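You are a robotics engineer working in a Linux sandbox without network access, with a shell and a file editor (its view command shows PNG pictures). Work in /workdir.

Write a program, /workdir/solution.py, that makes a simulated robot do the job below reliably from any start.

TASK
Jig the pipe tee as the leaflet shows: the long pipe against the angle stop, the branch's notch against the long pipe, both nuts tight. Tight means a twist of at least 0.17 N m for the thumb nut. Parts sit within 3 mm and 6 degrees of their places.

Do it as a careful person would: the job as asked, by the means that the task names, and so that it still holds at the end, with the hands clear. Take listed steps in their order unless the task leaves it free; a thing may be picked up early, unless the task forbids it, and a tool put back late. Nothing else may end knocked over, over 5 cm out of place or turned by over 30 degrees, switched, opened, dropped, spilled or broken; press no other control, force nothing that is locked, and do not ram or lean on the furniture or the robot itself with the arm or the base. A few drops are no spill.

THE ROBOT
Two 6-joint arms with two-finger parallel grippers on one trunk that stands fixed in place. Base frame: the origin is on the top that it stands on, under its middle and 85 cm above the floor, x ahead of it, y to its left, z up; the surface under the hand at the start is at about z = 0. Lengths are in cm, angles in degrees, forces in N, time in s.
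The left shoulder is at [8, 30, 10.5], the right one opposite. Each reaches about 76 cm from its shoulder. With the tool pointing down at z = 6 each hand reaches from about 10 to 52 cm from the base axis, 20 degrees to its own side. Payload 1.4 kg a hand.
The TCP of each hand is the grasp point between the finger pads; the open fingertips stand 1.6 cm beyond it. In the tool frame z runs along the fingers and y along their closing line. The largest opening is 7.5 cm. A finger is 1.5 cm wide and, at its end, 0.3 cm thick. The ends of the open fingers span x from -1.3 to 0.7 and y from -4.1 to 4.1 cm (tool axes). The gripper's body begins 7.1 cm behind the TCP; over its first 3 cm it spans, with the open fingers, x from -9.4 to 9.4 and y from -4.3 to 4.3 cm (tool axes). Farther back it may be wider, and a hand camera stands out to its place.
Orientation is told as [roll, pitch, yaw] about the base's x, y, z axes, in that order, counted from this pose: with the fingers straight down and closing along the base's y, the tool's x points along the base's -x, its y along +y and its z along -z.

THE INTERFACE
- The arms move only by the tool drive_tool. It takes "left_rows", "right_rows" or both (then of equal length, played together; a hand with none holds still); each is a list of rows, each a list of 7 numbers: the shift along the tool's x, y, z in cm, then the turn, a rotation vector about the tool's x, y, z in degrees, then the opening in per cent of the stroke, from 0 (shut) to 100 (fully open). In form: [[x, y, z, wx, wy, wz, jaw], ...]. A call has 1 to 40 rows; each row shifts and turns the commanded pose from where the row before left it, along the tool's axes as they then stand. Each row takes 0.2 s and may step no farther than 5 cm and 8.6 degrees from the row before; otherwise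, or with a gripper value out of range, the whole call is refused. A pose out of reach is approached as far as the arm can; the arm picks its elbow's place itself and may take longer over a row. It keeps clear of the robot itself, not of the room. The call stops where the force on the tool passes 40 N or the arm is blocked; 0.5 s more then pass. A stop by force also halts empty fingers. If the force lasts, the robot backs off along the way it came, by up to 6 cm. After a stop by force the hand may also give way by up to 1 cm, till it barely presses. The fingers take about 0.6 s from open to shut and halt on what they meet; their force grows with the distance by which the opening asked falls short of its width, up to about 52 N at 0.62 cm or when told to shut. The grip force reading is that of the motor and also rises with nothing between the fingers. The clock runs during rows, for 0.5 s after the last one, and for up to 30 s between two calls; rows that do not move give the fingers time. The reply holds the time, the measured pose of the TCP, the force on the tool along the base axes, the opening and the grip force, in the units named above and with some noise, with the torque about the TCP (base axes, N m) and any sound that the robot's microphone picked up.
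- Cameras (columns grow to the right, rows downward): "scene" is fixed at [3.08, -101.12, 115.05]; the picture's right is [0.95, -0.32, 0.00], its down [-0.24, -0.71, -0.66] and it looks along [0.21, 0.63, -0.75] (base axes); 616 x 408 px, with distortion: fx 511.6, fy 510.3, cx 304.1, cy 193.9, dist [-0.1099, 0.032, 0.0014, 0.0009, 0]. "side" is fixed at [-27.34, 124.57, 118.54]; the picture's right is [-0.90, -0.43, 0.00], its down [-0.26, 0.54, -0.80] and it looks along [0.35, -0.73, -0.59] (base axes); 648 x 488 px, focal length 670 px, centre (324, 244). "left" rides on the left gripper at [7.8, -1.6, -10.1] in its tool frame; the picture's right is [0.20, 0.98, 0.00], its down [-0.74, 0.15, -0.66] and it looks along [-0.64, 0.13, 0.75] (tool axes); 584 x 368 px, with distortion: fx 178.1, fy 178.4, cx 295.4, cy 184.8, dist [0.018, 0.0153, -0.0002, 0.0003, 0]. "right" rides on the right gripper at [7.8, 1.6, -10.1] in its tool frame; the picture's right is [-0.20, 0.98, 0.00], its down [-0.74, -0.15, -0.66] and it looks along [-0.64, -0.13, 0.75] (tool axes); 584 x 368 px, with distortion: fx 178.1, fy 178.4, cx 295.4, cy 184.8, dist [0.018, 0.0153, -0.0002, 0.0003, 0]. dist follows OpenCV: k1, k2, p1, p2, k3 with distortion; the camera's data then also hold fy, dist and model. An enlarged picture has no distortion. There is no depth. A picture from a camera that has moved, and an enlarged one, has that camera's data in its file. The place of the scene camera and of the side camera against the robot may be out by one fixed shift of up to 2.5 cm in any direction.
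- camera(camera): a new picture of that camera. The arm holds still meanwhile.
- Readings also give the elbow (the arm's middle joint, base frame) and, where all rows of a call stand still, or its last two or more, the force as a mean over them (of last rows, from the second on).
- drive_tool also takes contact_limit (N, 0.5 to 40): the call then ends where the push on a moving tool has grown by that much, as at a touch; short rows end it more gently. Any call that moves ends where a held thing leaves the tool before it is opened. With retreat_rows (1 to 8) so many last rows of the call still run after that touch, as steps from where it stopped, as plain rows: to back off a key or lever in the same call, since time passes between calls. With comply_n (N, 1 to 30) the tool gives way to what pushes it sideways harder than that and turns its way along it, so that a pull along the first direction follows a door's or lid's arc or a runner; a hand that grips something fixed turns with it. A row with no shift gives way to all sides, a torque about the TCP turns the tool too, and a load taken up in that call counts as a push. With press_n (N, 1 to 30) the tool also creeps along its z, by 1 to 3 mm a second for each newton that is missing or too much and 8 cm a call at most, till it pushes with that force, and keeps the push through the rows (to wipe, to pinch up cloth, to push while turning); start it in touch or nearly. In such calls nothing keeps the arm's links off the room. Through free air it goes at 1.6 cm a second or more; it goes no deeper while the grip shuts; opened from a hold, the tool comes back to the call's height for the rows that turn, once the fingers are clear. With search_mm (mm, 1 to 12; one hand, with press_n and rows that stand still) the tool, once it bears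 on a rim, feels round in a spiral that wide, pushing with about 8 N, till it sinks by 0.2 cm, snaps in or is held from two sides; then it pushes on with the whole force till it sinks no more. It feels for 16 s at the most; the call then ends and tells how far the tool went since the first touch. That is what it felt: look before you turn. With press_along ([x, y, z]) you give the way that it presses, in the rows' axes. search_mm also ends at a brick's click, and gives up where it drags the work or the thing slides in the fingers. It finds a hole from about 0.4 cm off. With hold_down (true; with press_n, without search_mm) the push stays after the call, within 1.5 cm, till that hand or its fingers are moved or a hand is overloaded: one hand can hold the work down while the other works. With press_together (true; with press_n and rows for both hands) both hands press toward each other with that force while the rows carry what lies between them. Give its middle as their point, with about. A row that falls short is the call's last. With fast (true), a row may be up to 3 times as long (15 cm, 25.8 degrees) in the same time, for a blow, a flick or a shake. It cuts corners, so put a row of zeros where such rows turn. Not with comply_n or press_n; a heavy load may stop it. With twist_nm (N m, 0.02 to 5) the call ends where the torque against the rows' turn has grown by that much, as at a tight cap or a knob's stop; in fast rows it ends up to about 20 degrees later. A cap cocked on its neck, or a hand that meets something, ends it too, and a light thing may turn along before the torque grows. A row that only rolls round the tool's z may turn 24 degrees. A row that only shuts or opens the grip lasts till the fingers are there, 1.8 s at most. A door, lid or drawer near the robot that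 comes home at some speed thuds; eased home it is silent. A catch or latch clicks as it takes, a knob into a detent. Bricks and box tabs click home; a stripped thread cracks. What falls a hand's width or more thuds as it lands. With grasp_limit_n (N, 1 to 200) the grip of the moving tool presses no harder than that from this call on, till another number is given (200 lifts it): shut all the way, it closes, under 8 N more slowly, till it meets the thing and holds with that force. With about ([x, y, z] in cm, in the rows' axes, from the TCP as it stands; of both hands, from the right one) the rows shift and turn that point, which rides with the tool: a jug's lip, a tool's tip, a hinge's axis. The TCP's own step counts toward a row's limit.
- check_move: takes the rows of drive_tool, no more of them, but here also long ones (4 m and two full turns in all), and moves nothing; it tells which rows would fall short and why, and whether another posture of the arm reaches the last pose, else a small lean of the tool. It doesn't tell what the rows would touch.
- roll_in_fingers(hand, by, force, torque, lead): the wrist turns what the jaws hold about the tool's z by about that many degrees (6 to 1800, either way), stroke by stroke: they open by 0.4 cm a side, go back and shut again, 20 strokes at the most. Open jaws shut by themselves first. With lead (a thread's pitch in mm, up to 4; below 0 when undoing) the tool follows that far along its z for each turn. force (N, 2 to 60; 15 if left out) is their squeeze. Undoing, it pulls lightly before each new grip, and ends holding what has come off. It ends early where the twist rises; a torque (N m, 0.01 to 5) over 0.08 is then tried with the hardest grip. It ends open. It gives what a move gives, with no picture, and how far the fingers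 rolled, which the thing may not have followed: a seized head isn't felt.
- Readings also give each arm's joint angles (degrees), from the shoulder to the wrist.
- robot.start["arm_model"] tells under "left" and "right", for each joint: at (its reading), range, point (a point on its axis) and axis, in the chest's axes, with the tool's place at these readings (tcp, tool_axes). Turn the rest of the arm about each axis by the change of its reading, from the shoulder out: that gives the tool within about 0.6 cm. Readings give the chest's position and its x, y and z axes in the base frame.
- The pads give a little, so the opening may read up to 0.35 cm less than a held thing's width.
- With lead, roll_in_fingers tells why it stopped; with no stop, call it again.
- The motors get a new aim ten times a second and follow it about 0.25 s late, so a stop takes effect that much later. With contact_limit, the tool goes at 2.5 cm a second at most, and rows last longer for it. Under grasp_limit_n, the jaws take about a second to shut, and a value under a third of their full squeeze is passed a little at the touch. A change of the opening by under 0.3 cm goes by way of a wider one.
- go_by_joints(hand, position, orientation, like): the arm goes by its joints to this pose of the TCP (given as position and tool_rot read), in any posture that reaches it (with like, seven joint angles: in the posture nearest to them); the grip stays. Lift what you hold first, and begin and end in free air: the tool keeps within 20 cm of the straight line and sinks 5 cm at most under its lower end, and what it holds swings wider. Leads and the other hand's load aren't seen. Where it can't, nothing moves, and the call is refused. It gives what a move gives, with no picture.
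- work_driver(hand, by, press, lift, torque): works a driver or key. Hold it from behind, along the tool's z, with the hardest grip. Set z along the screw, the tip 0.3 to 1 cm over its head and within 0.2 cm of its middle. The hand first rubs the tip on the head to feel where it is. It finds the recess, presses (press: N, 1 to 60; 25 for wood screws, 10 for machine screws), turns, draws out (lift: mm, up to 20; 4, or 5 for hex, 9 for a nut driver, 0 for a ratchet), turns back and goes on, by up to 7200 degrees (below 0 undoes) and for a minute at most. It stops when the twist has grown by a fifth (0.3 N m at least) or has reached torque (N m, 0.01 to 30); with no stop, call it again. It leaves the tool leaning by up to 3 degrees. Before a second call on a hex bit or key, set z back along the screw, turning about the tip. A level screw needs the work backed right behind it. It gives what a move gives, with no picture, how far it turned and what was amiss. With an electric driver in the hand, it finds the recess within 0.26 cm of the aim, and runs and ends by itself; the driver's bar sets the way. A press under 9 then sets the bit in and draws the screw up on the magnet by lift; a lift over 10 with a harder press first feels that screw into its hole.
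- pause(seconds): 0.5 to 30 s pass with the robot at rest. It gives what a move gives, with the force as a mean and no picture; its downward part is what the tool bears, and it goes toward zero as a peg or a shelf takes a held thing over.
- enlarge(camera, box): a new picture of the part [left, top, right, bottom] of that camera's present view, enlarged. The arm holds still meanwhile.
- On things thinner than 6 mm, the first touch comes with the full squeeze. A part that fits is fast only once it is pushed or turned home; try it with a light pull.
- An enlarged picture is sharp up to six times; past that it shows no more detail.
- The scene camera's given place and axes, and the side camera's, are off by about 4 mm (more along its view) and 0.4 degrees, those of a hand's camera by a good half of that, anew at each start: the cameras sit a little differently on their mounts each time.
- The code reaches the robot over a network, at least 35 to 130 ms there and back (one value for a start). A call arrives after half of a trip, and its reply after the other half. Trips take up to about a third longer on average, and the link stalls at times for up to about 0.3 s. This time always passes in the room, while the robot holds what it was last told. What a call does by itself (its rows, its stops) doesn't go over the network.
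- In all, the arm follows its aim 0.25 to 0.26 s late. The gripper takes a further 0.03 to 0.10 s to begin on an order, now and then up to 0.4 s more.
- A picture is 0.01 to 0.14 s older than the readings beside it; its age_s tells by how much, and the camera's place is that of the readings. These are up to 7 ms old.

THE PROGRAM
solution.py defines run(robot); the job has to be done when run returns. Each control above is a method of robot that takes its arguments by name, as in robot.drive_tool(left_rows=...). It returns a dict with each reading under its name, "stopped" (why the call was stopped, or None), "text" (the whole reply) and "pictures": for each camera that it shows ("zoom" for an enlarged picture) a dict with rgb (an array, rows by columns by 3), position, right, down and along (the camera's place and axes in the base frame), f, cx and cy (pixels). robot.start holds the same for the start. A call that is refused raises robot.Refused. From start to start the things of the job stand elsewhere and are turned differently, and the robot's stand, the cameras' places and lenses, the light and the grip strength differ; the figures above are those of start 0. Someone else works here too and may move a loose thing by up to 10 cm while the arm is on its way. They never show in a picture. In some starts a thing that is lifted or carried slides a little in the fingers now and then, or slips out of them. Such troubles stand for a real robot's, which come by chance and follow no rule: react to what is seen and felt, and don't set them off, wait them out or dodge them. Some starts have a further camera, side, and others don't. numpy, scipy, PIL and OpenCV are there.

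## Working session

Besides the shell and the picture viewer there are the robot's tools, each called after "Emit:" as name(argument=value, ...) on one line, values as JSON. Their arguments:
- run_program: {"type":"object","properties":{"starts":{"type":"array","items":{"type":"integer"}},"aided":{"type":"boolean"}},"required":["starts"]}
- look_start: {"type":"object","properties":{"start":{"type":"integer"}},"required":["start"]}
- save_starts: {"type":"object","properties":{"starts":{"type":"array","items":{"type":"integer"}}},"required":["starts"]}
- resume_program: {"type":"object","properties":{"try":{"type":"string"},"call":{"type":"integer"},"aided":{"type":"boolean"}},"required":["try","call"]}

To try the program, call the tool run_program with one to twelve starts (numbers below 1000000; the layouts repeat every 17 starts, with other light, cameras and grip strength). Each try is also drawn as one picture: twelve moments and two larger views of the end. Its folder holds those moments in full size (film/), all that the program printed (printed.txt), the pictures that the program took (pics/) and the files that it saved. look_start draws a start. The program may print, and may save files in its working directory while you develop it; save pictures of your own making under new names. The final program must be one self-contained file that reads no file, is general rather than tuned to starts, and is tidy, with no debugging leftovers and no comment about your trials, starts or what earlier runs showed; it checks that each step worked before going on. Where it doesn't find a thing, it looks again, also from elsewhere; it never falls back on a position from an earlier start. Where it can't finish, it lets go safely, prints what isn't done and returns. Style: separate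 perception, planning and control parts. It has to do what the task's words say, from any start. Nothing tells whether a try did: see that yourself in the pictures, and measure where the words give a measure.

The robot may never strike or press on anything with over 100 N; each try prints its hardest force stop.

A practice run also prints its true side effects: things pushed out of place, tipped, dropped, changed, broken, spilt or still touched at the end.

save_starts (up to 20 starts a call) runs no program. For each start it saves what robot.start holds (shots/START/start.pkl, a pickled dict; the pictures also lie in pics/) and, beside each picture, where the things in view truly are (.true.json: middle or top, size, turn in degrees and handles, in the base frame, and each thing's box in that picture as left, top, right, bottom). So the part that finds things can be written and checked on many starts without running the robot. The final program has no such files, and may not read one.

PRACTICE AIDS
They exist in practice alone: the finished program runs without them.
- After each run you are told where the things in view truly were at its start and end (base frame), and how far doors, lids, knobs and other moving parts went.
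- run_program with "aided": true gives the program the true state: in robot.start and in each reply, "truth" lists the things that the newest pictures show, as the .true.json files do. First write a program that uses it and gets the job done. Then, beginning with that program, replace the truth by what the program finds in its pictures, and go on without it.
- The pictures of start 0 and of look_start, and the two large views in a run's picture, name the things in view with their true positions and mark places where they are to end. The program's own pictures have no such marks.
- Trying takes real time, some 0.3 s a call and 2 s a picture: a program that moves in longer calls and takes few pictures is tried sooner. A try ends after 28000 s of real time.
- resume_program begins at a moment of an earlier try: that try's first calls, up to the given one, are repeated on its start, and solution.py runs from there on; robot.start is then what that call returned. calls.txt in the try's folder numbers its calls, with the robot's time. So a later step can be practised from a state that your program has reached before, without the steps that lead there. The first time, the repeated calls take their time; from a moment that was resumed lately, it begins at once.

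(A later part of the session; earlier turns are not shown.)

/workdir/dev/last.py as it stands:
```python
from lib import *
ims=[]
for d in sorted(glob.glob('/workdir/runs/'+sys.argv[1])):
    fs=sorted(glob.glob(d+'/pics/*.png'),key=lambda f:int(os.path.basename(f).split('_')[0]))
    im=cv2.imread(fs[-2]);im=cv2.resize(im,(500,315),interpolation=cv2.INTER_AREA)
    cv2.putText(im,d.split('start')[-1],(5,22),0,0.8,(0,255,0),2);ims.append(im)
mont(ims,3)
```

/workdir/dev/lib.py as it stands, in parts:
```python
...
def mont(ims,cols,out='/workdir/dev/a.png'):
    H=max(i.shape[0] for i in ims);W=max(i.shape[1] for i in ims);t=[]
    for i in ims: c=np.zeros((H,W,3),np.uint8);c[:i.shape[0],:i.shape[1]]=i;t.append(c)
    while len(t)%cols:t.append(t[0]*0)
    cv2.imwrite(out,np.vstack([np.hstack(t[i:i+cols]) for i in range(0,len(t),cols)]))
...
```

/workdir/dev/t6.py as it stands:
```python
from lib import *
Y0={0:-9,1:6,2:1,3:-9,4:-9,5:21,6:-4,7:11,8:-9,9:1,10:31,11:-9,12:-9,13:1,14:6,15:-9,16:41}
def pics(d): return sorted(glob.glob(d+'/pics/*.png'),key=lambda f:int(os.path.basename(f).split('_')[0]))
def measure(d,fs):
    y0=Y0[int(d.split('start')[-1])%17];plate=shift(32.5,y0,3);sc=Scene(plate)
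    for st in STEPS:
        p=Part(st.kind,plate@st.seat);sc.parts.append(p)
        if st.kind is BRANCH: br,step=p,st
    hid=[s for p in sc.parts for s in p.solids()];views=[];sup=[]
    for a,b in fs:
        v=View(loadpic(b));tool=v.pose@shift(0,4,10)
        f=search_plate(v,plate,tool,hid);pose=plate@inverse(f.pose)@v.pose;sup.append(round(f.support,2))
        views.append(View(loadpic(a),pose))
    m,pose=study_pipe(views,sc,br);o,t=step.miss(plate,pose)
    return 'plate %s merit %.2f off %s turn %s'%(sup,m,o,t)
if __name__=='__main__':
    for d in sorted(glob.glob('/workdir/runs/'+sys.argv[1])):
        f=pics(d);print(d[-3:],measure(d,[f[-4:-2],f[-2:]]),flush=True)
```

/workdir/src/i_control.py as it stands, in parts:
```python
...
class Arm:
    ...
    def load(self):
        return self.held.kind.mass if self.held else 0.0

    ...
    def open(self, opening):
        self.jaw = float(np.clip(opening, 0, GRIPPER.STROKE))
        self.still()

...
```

```bash
cd /workdir; ls runs/036_start137; ls runs/036_start137/pics | wc -l; head -3 runs/036_start137/calls.txt; grep -c . runs/036_start137/calls.txt; cat dev/lib.py | head -50; grep -n "def fit_shape" -A45 dev/final.py | head -90; grep -n "convincing" dev/final.py | head -20
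```

```text
calls.txt
film
film.png
pics
printed.txt
solution.py
1794
1 2.6 s drive_tool
2 5.9 s drive_tool
3 9.8 s drive_tool
2040
import sys,glob,pickle,json,time
sys.path[:0]=['/workdir/dev']
_src=''.join(open(f).read() for f in sorted(glob.glob('/workdir/src/[a-z]_*.py')))
open('/workdir/dev/_all.py','w').write(_src+'\ndef note(*a): pass\n')
from _all import *
np.set_printoptions(precision=2,suppress=True,linewidth=170)
def draw(view,items,sc=1.5,solids=(),img=None):
    im=cv2.resize((view.rgb[...,::-1]*255).astype(np.uint8),None,fx=sc,fy=sc,interpolation=cv2.INTER_CUBIC) if img is None else img
    for it in items:
        shape,pose=it[:2];col=it[2] if len(it)>2 else (0,255,0)
        eye=apply(inverse(pose),view.eye);p=shape.samples(eye)[0];k=view.in_sight(apply(pose,p))
        for s in shape.screens: k[k]=~s.blocks(eye,p[k])
        for u in view.project(apply(pose,p[k]))[0]: cv2.circle(im,tuple(np.round(((u+.5)*sc-.5)*16).astype(int)),14,col,-1,cv2.LINE_AA,4)
    for s in solids:
        u,d=view.project(s.corners)
        if d.min()>.5: cv2.polylines(im,[cv2.convexHull(np.round(((u+.5)*sc-.5)*16).astype(np.int32))],True,(255,0,255),1,cv2.LINE_AA,4)
    return im
def mont(ims,cols,out='/workdir/dev/a.png'):
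    H=max(i.shape[0] for i in ims);W=max(i.shape[1] for i in ims);t=[]
    for i in ims: c=np.zeros((H,W,3),np.uint8);c[:i.shape[0],:i.shape[1]]=i;t.append(c)
    while len(t)%cols:t.append(t[0]*0)
    cv2.imwrite(out,np.vstack([np.hstack(t[i:i+cols]) for i in range(0,len(t),cols)]))
def loadpic(path):
    d=json.load(open(path[:-4]+'.json'));d['rgb']=cv2.imread(path)[...,::-1].copy();return d
import os
def run_dir(s): return sorted(glob.glob(f'/workdir/runs/*_start{s}'))[-1]
def pic_of(d,call,calls):
    """picture taken by the call-th call (1-based)"""
    n=sum(1 for c in calls[:call] if c[0] in('camera','enlarge'))
    fs=sorted((f for f in glob.glob(d+'/pics/*.png') if not os.path.basename(f).startswith('000')),key=lambda f:int(os.path.basename(f).split('_')[0]))
    return loadpic(fs[n-1])
def view_of(d,meta,calls): return View(pic_of(d,meta['call'],calls),meta['pose'],[Solid(c).at(meta['pose']) for c in meta['riders']])
977:def fit_shape(views, shape, pose, colour, prior, reaches=(0.8, 0.3, 0.12), pivot=None, hiders=()):
978-    """Fit a shape's pose to the edges in the views. The prior holds for a twist about the pivot.
979-
980-    Glare and chamfers make outlines look fatter or thinner, so each view has a swelling of its own."""
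981-    pose = squared(pose)
982-    to_pivot = inverse(pose) @ frame(position=pose[:3, 3] if pivot is None else pivot)
983-    start, result = pose @ to_pivot, Fit(pose)
984-    for reach in reaches:
985-        handle = pose @ to_pivot
986-        found = [edge_evidence(view, shape, pose, colour, reach, handle[:3, 3], hiders) for view in views]
987-        found = [item for item in found if item]
988-        if not found:
989-            return Fit(pose)
990-        jacobian, offsets, likely, scale, expected = (np.concatenate(column) for column in zip(*found))
991-        jacobian = np.c_[jacobian[:, :6], linalg.block_diag(*(item[0][:, 6:] for item in found))]
992-        stiffness = linalg.block_diag(prior, np.eye(len(found)) / SWELLING ** 2)
993-        pull = np.r_[prior @ difference(start, handle), np.zeros(len(found))]
994-        noise = np.hypot(0.6, 0.02 * scale)
995-        change = np.zeros(len(pull))
996-        for width in np.geomspace(reach * 0.6, reach * 0.2, 8):
997-            sigma = np.maximum(width * scale, noise * 1.2)
998-            miss = offsets - (jacobian @ change)[:, None]
999-            share = likely * np.exp(-0.5 * (miss / sigma[:, None]) ** 2)
1000-            share /= share.sum(1, keepdims=True) + 0.15
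1001-            weight = share.sum(1) / np.maximum(sigma * 0.6, noise) ** 2 / 4
1002-            aim = np.sum(share * offsets, 1) / np.maximum(share.sum(1), 1e-9)
1003-            total = jacobian.T @ (jacobian * weight[:, None]) + stiffness
1004-            change = np.linalg.solve(total, jacobian.T @ (weight * aim) + pull)
1005-            change[6:] = np.clip(change[6:], -2 * SWELLING, 2 * SWELLING)
1006-        pose = nudge(handle, change[:6]) @ inverse(to_pivot)
1007-        miss = (offsets - (jacobian @ change)[:, None]) / (noise * 1.6)[:, None]
1008-        support = np.max(likely * np.exp(-0.5 * miss ** 2), 1).sum() / expected.sum()
1009-        result = Fit(pose, np.linalg.inv(np.linalg.inv(total)[:6, :6]) - prior, support, len(scale))
1010-    return result
1011-
1012-
1013-class Calibration:
1014-    """Where an arm's tool and camera truly are for given readings, as learnt from its pictures of the plate.
1015-
1016-    The unknowns: each joint's offset and its give under load, the camera's seat on the hand, and the arm's stand.
1017-    """
1018-
1019-    SIGMAS = np.r_[[3 * DEG] * 6, np.array([0.01, 0.3, 0.3, 0.6, 0.6, 0.01]) * DEG,
1020-                   [0.2] * 3, [0.25 * DEG] * 3, 3.0, 3.0, 1.0, [0.3 * DEG] * 3]
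1021-    UNEXPLAINED = np.linalg.inv(prior_information((0.04, 0.04, 0.04, 0.12, 0.12, 0.12)))
1022-
586:        self.convincing = 0.33 if self.is_pipe else 0.27  # the least merit of a fit that shows it where it is expected
1344:    """Fit a part near a guessed pose, whose tilt may be off by so many degrees, to several views; gives how convincing
1409:        if merit > kind.convincing + 0.15:
1412:        elif merit + scores[first] / 2 > kind.convincing + 0.15:
1420:    picture clearly better, freely from there or from the other starts. Gives how convincing that is, and the pose."""
1442:    """How convincingly a view shows a part that lies near its last place, and its pose."""
1450:    """How convincingly a view shows a part in the fingers, where it may have slid, and its pose."""
1477:    """How convincingly views of its ends show a pipe, and its pose, trying a notch at either end and at every roll."""
2157:        if merit < self.kind.convincing:
2176:        if merit < self.kind.convincing:
2196:        if merit > self.kind.convincing:
2336:        return (pose @ inverse(stop.pose) @ goal - goal)[:3, 3] * [1, 1, 0] * (merit > STOP.convincing)
2467:        if merit > NUT.convincing and norm((pose - self.foot)[:2, 3]) < 1.0:
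```

```bash
cd /workdir; cat > dev/t12.py <<'E'
from t6 import *
for d in sorted(glob.glob('/workdir/runs/'+sys.argv[1])):
    if d.endswith('137'): continue
    f=pics(d);print(d[-3:],[os.path.basename(x)[-9:-4] for x in f[-8:]][0],measure(d,[f[-8:-6],f[-6:-4],f[-4:-2],f[-2:]]),flush=True)
E
cd dev; (timeout 500 python t12.py '036*' > /tmp/t12.txt 2>&1 &) ; python last.py '036*'
```

```text
(no output)
```

View /workdir/dev/a.png

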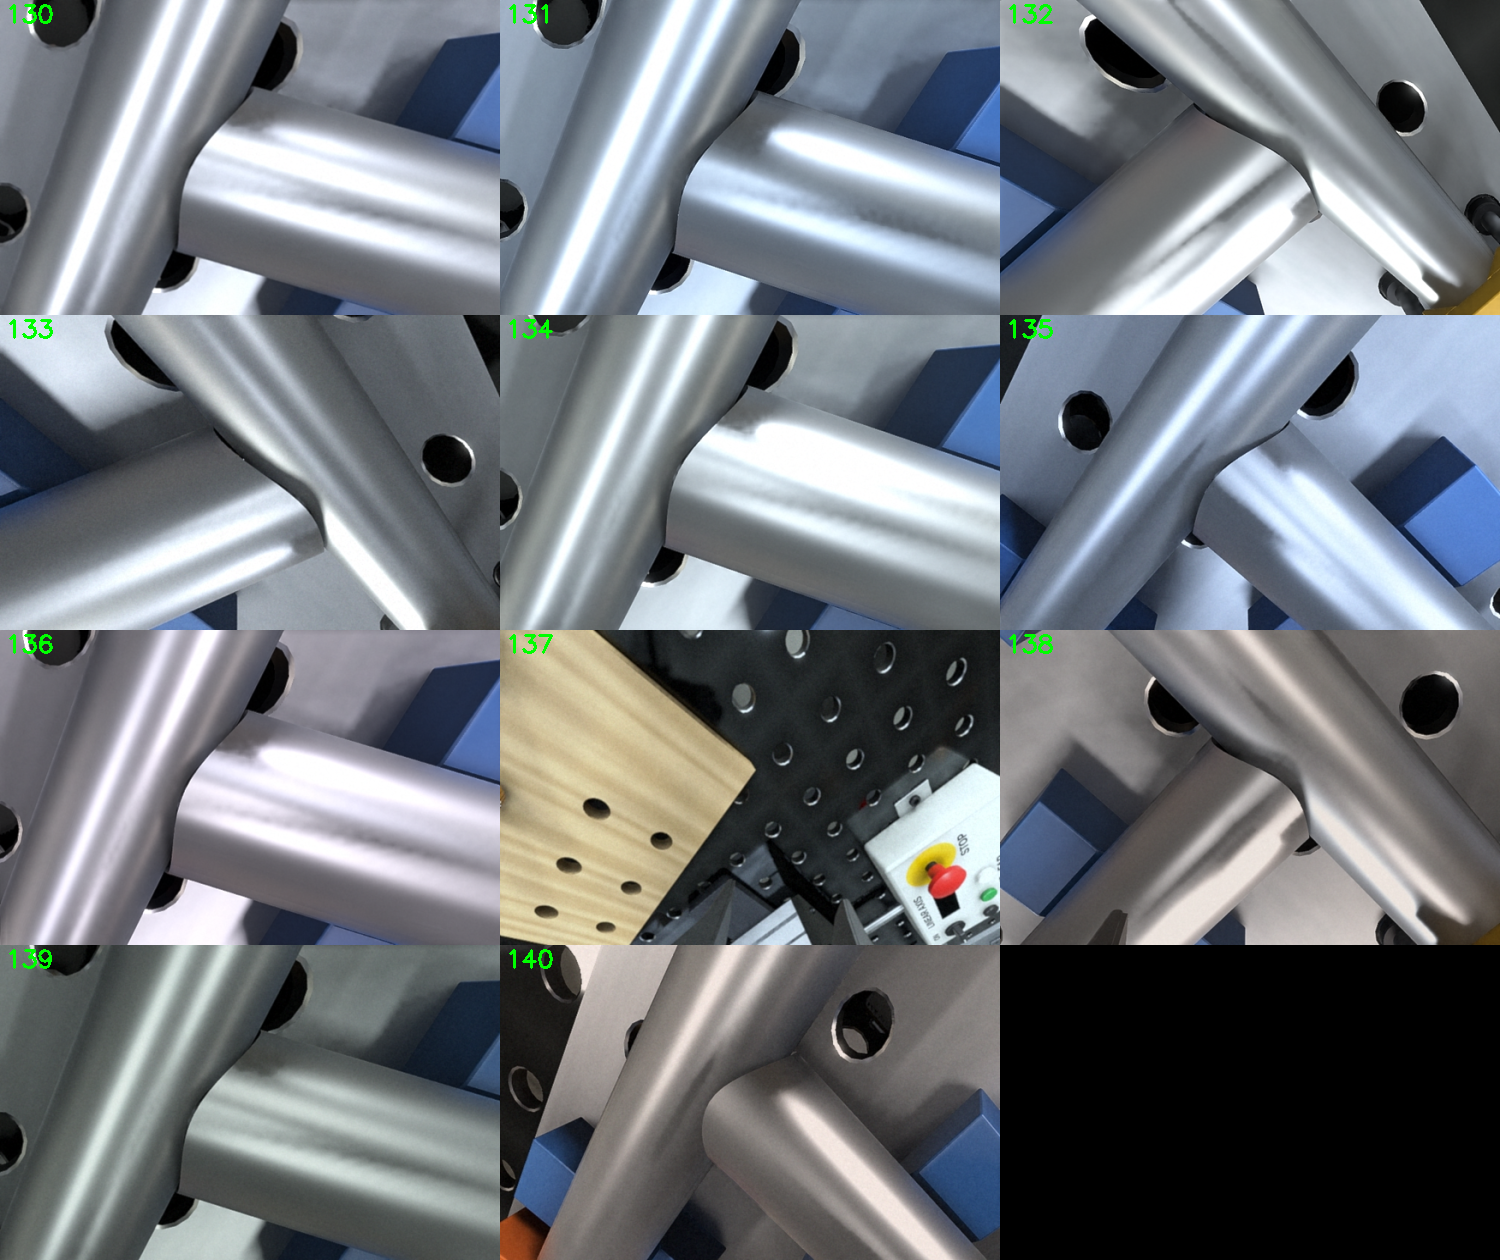

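```bash
cd /workdir/dev; cat > t13.py <<'E'
from lib import *
d='/workdir/runs/036_start137'
fs=sorted(glob.glob(d+'/pics/*.png'),key=lambda f:int(os.path.basename(f).split('_')[0]))
for i,f in enumerate(fs[:330]):
    j=json.load(open(f[:-4]+'.json'))
    if i>170: print(i,os.path.basename(f),np.round(j['position'],0),round(j['f']), j.get('time_s',''))
E
python t13.py | awk '{printf "%s | ", $0; if (NR%3==0) print ""}' | head -70; cat /tmp/t12.txt
```

```text
171 486_zoom.png [35. 30. 21.] 347  | 172 488_zoom.png [38. 16. 28.] 297  | 173 490_zoom.png [25.  6. 21.] 298  | 
174 493_zoom.png [32. -5. 25.] 301  | 175 498_zoom.png [ 20. -18.  29.] 883  | 176 500_zoom.png [34.  3. 25.] 968  | 
177 502_zoom.png [31. -4. 21.] 939  | 178 504_zoom.png [ 42. -12.  26.] 607  | 179 510_zoom.png [31. 36. 22.] 359  | 
180 512_zoom.png [40. 38. 27.] 393  | 181 514_zoom.png [18. 18. 19.] 335  | 182 516_zoom.png [38. 11. 24.] 293  | 
183 521_zoom.png [20. -1. 27.] 309  | 184 523_zoom.png [ 9. -8. 22.] 287  | 185 525_zoom.png [ -2. -21.  24.] 397  | 
186 527_zoom.png [ 20. -24.  21.] 282  | 187 529_zoom.png [ 35. -24.  25.] 357  | 188 532_zoom.png [ 31. -16.  18.] 423  | 
189 534_zoom.png [32.  5. 24.] 545  | 190 536_zoom.png [32. -5. 29.] 420  | 191 541_zoom.png [20.  7. 32.] 363  | 
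192 543_zoom.png [ 1.  8. 28.] 375  | 193 545_zoom.png [ 9. 18. 20.] 332  | 194 547_zoom.png [21. 22. 23.] 376  | 
195 552_zoom.png [23. -9. 23.] 584  | 196 555_zoom.png [ 11. -18.  19.] 911  | 197 557_zoom.png [35.  2. 30.] 972  | 
198 559_zoom.png [ 27. -24.  21.] 704  | 199 564_zoom.png [35. 16. 24.] 404  | 200 566_zoom.png [36. 27. 22.] 373  | 
201 568_zoom.png [27. -9. 23.] 471  | 202 570_zoom.png [33. -1. 27.] 392  | 203 572_zoom.png [-0. 12. 22.] 336  | 
204 574_zoom.png [13. 26. 22.] 256  | 205 576_zoom.png [28. 40. 24.] 352  | 206 579_zoom.png [33. 22. 27.] 329  | 
207 581_zoom.png [41. 18. 21.] 368  | 208 583_zoom.png [42. 39. 25.] 298  | 209 585_zoom.png [27. 31. 24.] 327  | 
210 587_zoom.png [27. 53. 27.] 383  | 211 589_zoom.png [11. 47. 24.] 226  | 212 591_zoom.png [20. 24. 24.] 299  | 
213 593_zoom.png [29. 44. 28.] 326  | 214 595_zoom.png [22. 22. 24.] 298  | 215 597_zoom.png [37. 26. 30.] 384  | 
216 599_zoom.png [36.  9. 24.] 398  | 217 601_zoom.png [35. 29. 25.] 441  | 218 603_zoom.png [37. 41. 25.] 499  | 
219 605_zoom.png [30. 53. 24.] 319  | 220 607_zoom.png [23. 36. 21.] 412  | 221 609_zoom.png [29. 23. 23.] 405  | 
222 611_zoom.png [40. 42. 28.] 338  | 223 614_zoom.png [38. 41. 30.] 784  | 224 616_zoom.png [25. 32. 19.] 1057  | 
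225 618_zoom.png [32. 48. 24.] 1065  | 226 620_zoom.png [13. 46. 22.] 1075  | 227 622_zoom.png [10. 47. 23.] 296  | 
228 624_zoom.png [ 8. 37. 23.] 361  | 229 626_zoom.png [24. 35. 20.] 295  | 230 628_zoom.png [27. 40. 29.] 328  | 
231 630_zoom.png [16. 56. 25.] 775  | 232 632_zoom.png [40. 53. 27.] 1056  | 233 635_zoom.png [35. 43. 29.] 334  | 
234 637_zoom.png [36. 39. 22.] 370  | 235 639_zoom.png [ 5. 43. 24.] 525  | 236 641_zoom.png [17. 49. 26.] 350  | 
237 644_zoom.png [26. 47. 26.] 745  | 238 646_zoom.png [ 7. 43. 22.] 1037  | 239 648_zoom.png [17. 34. 26.] 951  | 
240 650_zoom.png [31. 42. 27.] 778  | 241 652_zoom.png [34. 39. 25.] 381  | 242 654_zoom.png [17. 38. 27.] 413  | 
243 656_zoom.png [ 4. 32. 22.] 409  | 244 658_zoom.png [ 5. 49. 28.] 318  | 245 660_zoom.png [ 1. 44. 25.] 1069  | 
246 662_zoom.png [18. 52. 26.] 694  | 247 664_zoom.png [30. 43. 23.] 743  | 248 666_zoom.png [33. 41. 27.] 1058  | 
249 668_zoom.png [40. 42. 28.] 339  | 250 670_zoom.png [29. 23. 23.] 399  | 251 672_zoom.png [23. 36. 21.] 410  | 
252 674_zoom.png [30. 53. 24.] 321  | 253 677_zoom.png [29. 50. 25.] 717  | 254 679_zoom.png [15. 47. 19.] 1062  | 
255 681_zoom.png [22. 37. 28.] 854  | 256 683_zoom.png [43. 43. 28.] 1053  | 257 685_zoom.png [26. 27. 25.] 269  | 
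258 687_zoom.png [18. 14. 25.] 379  | 259 689_zoom.png [18. 35. 27.] 304  | 260 691_zoom.png [13. 44. 25.] 277  | 
261 693_zoom.png [31. 47. 24.] 374  | 262 695_zoom.png [14. 44. 22.] 421  | 263 697_zoom.png [22. 29. 22.] 374  | 
264 699_zoom.png [38. 25. 28.] 324  | 265 701_zoom.png [29. 40. 29.] 338  | 266 703_zoom.png [ 9. 22. 24.] 261  | 
267 705_zoom.png [17.  6. 25.] 305  | 268 707_zoom.png [24. 38. 26.] 350  | 269 709_zoom.png [38. 45. 25.] 422  | 
270 712_zoom.png [28. 22. 27.] 361  | 271 714_zoom.png [41. 26. 26.] 315  | 272 716_zoom.png [39.  4. 28.] 428  | 
273 718_zoom.png [10. -4. 28.] 334  | 274 720_zoom.png [ 8. 18. 22.] 362  | 275 722_zoom.png [20. 26. 23.] 388  | 
276 724_zoom.png [29. 12. 28.] 310  | 277 726_zoom.png [28. 33. 23.] 437  | 278 728_zoom.png [32. 15. 24.] 350  | 
279 730_zoom.png [10.  9. 23.] 530  | 280 732_zoom.png [28. -1. 22.] 358  | 281 737_zoom.png [ 22. -13.  27.] 991  | 
282 739_zoom.png [32.  1. 26.] 1042  | 283 741_zoom.png [ 35. -18.  18.] 970  | 284 743_zoom.png [40. -6. 28.] 678  | 
285 749_zoom.png [30. 47. 20.] 445  | 286 751_zoom.png [37. 42. 26.] 390  | 287 753_zoom.png [42. 41. 31.] 380  | 
288 755_zoom.png [47. 25. 28.] 403  | 289 757_zoom.png [46. 36. 29.] 866  | 290 759_zoom.png [34. 49. 25.] 1070  | 
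291 761_zoom.png [34. 49. 25.] 1054  | 292 763_zoom.png [34. 49. 25.] 1072  | 293 765_zoom.png [39. 46. 26.] 373  | 
294 767_zoom.png [35. 32. 24.] 480  | 295 769_zoom.png [30. 19. 20.] 444  | 296 771_zoom.png [44. 17. 26.] 351  | 
297 776_zoom.png [ 13. -19.  27.] 336  | 298 778_zoom.png [15.  4. 30.] 290  | 299 780_zoom.png [ 5. -9. 26.] 312  | 
300 782_zoom.png [ 27. -21.  25.] 326  | 301 785_zoom.png [ 34. -27.  27.] 438  | 302 787_zoom.png [ 24. -25.  20.] 423  | 
303 789_zoom.png [19.  2. 24.] 381  | 304 791_zoom.png [26. -7. 21.] 309  | 305 793_zoom.png [29.  1. 20.] 1053  | 
306 795_zoom.png [ 18. -16.  20.] 1052  | 307 797_zoom.png [ 38. -14.  22.] 806  | 308 799_zoom.png [ 32. -31.  26.] 1071  | 
309 804_zoom.png [43. 27. 33.] 399  | 310 806_zoom.png [37.  2. 24.] 511  | 311 808_zoom.png [31. 16. 26.] 443  | 
312 810_zoom.png [36. 33. 25.] 428  | 313 812_zoom.png [38. 26. 24.] 485  | 314 814_zoom.png [36. 15. 30.] 441  | 
315 816_zoom.png [30.  4. 22.] 449  | 316 818_zoom.png [ 34. -12.  24.] 538  | 317 824_zoom.png [ 35. -17.  22.] 456  | 
318 826_zoom.png [ 28. -21.  20.] 564  | 319 828_zoom.png [30. -3. 22.] 383  | 320 830_zoom.png [33.  3. 24.] 502  | 
321 835_zoom.png [36. 30. 21.] 347  | 322 837_zoom.png [38. 16. 28.] 297  | 323 839_zoom.png [25.  6. 21.] 302  | 
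324 841_zoom.png [32. -5. 25.] 301  | 325 846_zoom.png [ 27. -28.  25.] 1072  | 326 848_zoom.png [ 42. -13.  26.] 621  | 
327 850_zoom.png [31. -5. 21.] 926  | 328 852_zoom.png [34.  2. 24.] 960  | 329 858_zoom.png [20.  7. 32.] 363  | 
```

```bash
cd /workdir/dev; cat > t13.py <<'E'
from lib import *
d='/workdir/runs/036_start137'
fs=sorted(glob.glob(d+'/pics/*.png'),key=lambda f:int(os.path.basename(f).split('_')[0]))
idx=[int(a) for a in sys.argv[1:]] if len(sys.argv)>2 else range(int(sys.argv[1]),int(sys.argv[1])+30)
ims=[]
for i in idx:
    im=cv2.resize(cv2.imread(fs[i]),(300,190) if len(sys.argv)==2 else (584,368),interpolation=cv2.INTER_AREA);cv2.putText(im,f'{i} '+os.path.basename(fs[i])[:4],(5,18),0,0.6,(0,255,0),2);ims.append(im)
mont(ims,5 if len(sys.argv)==2 else 3)
E
python t13.py 140; cat /tmp/t12.txt
```

```text
130 _zoom plate [np.float64(0.87), np.float64(0.75), np.float64(0.78), np.float64(0.75)] merit 0.64 off [-0.05  0.01  0.07] turn [0.65 0.11 1.38]
```

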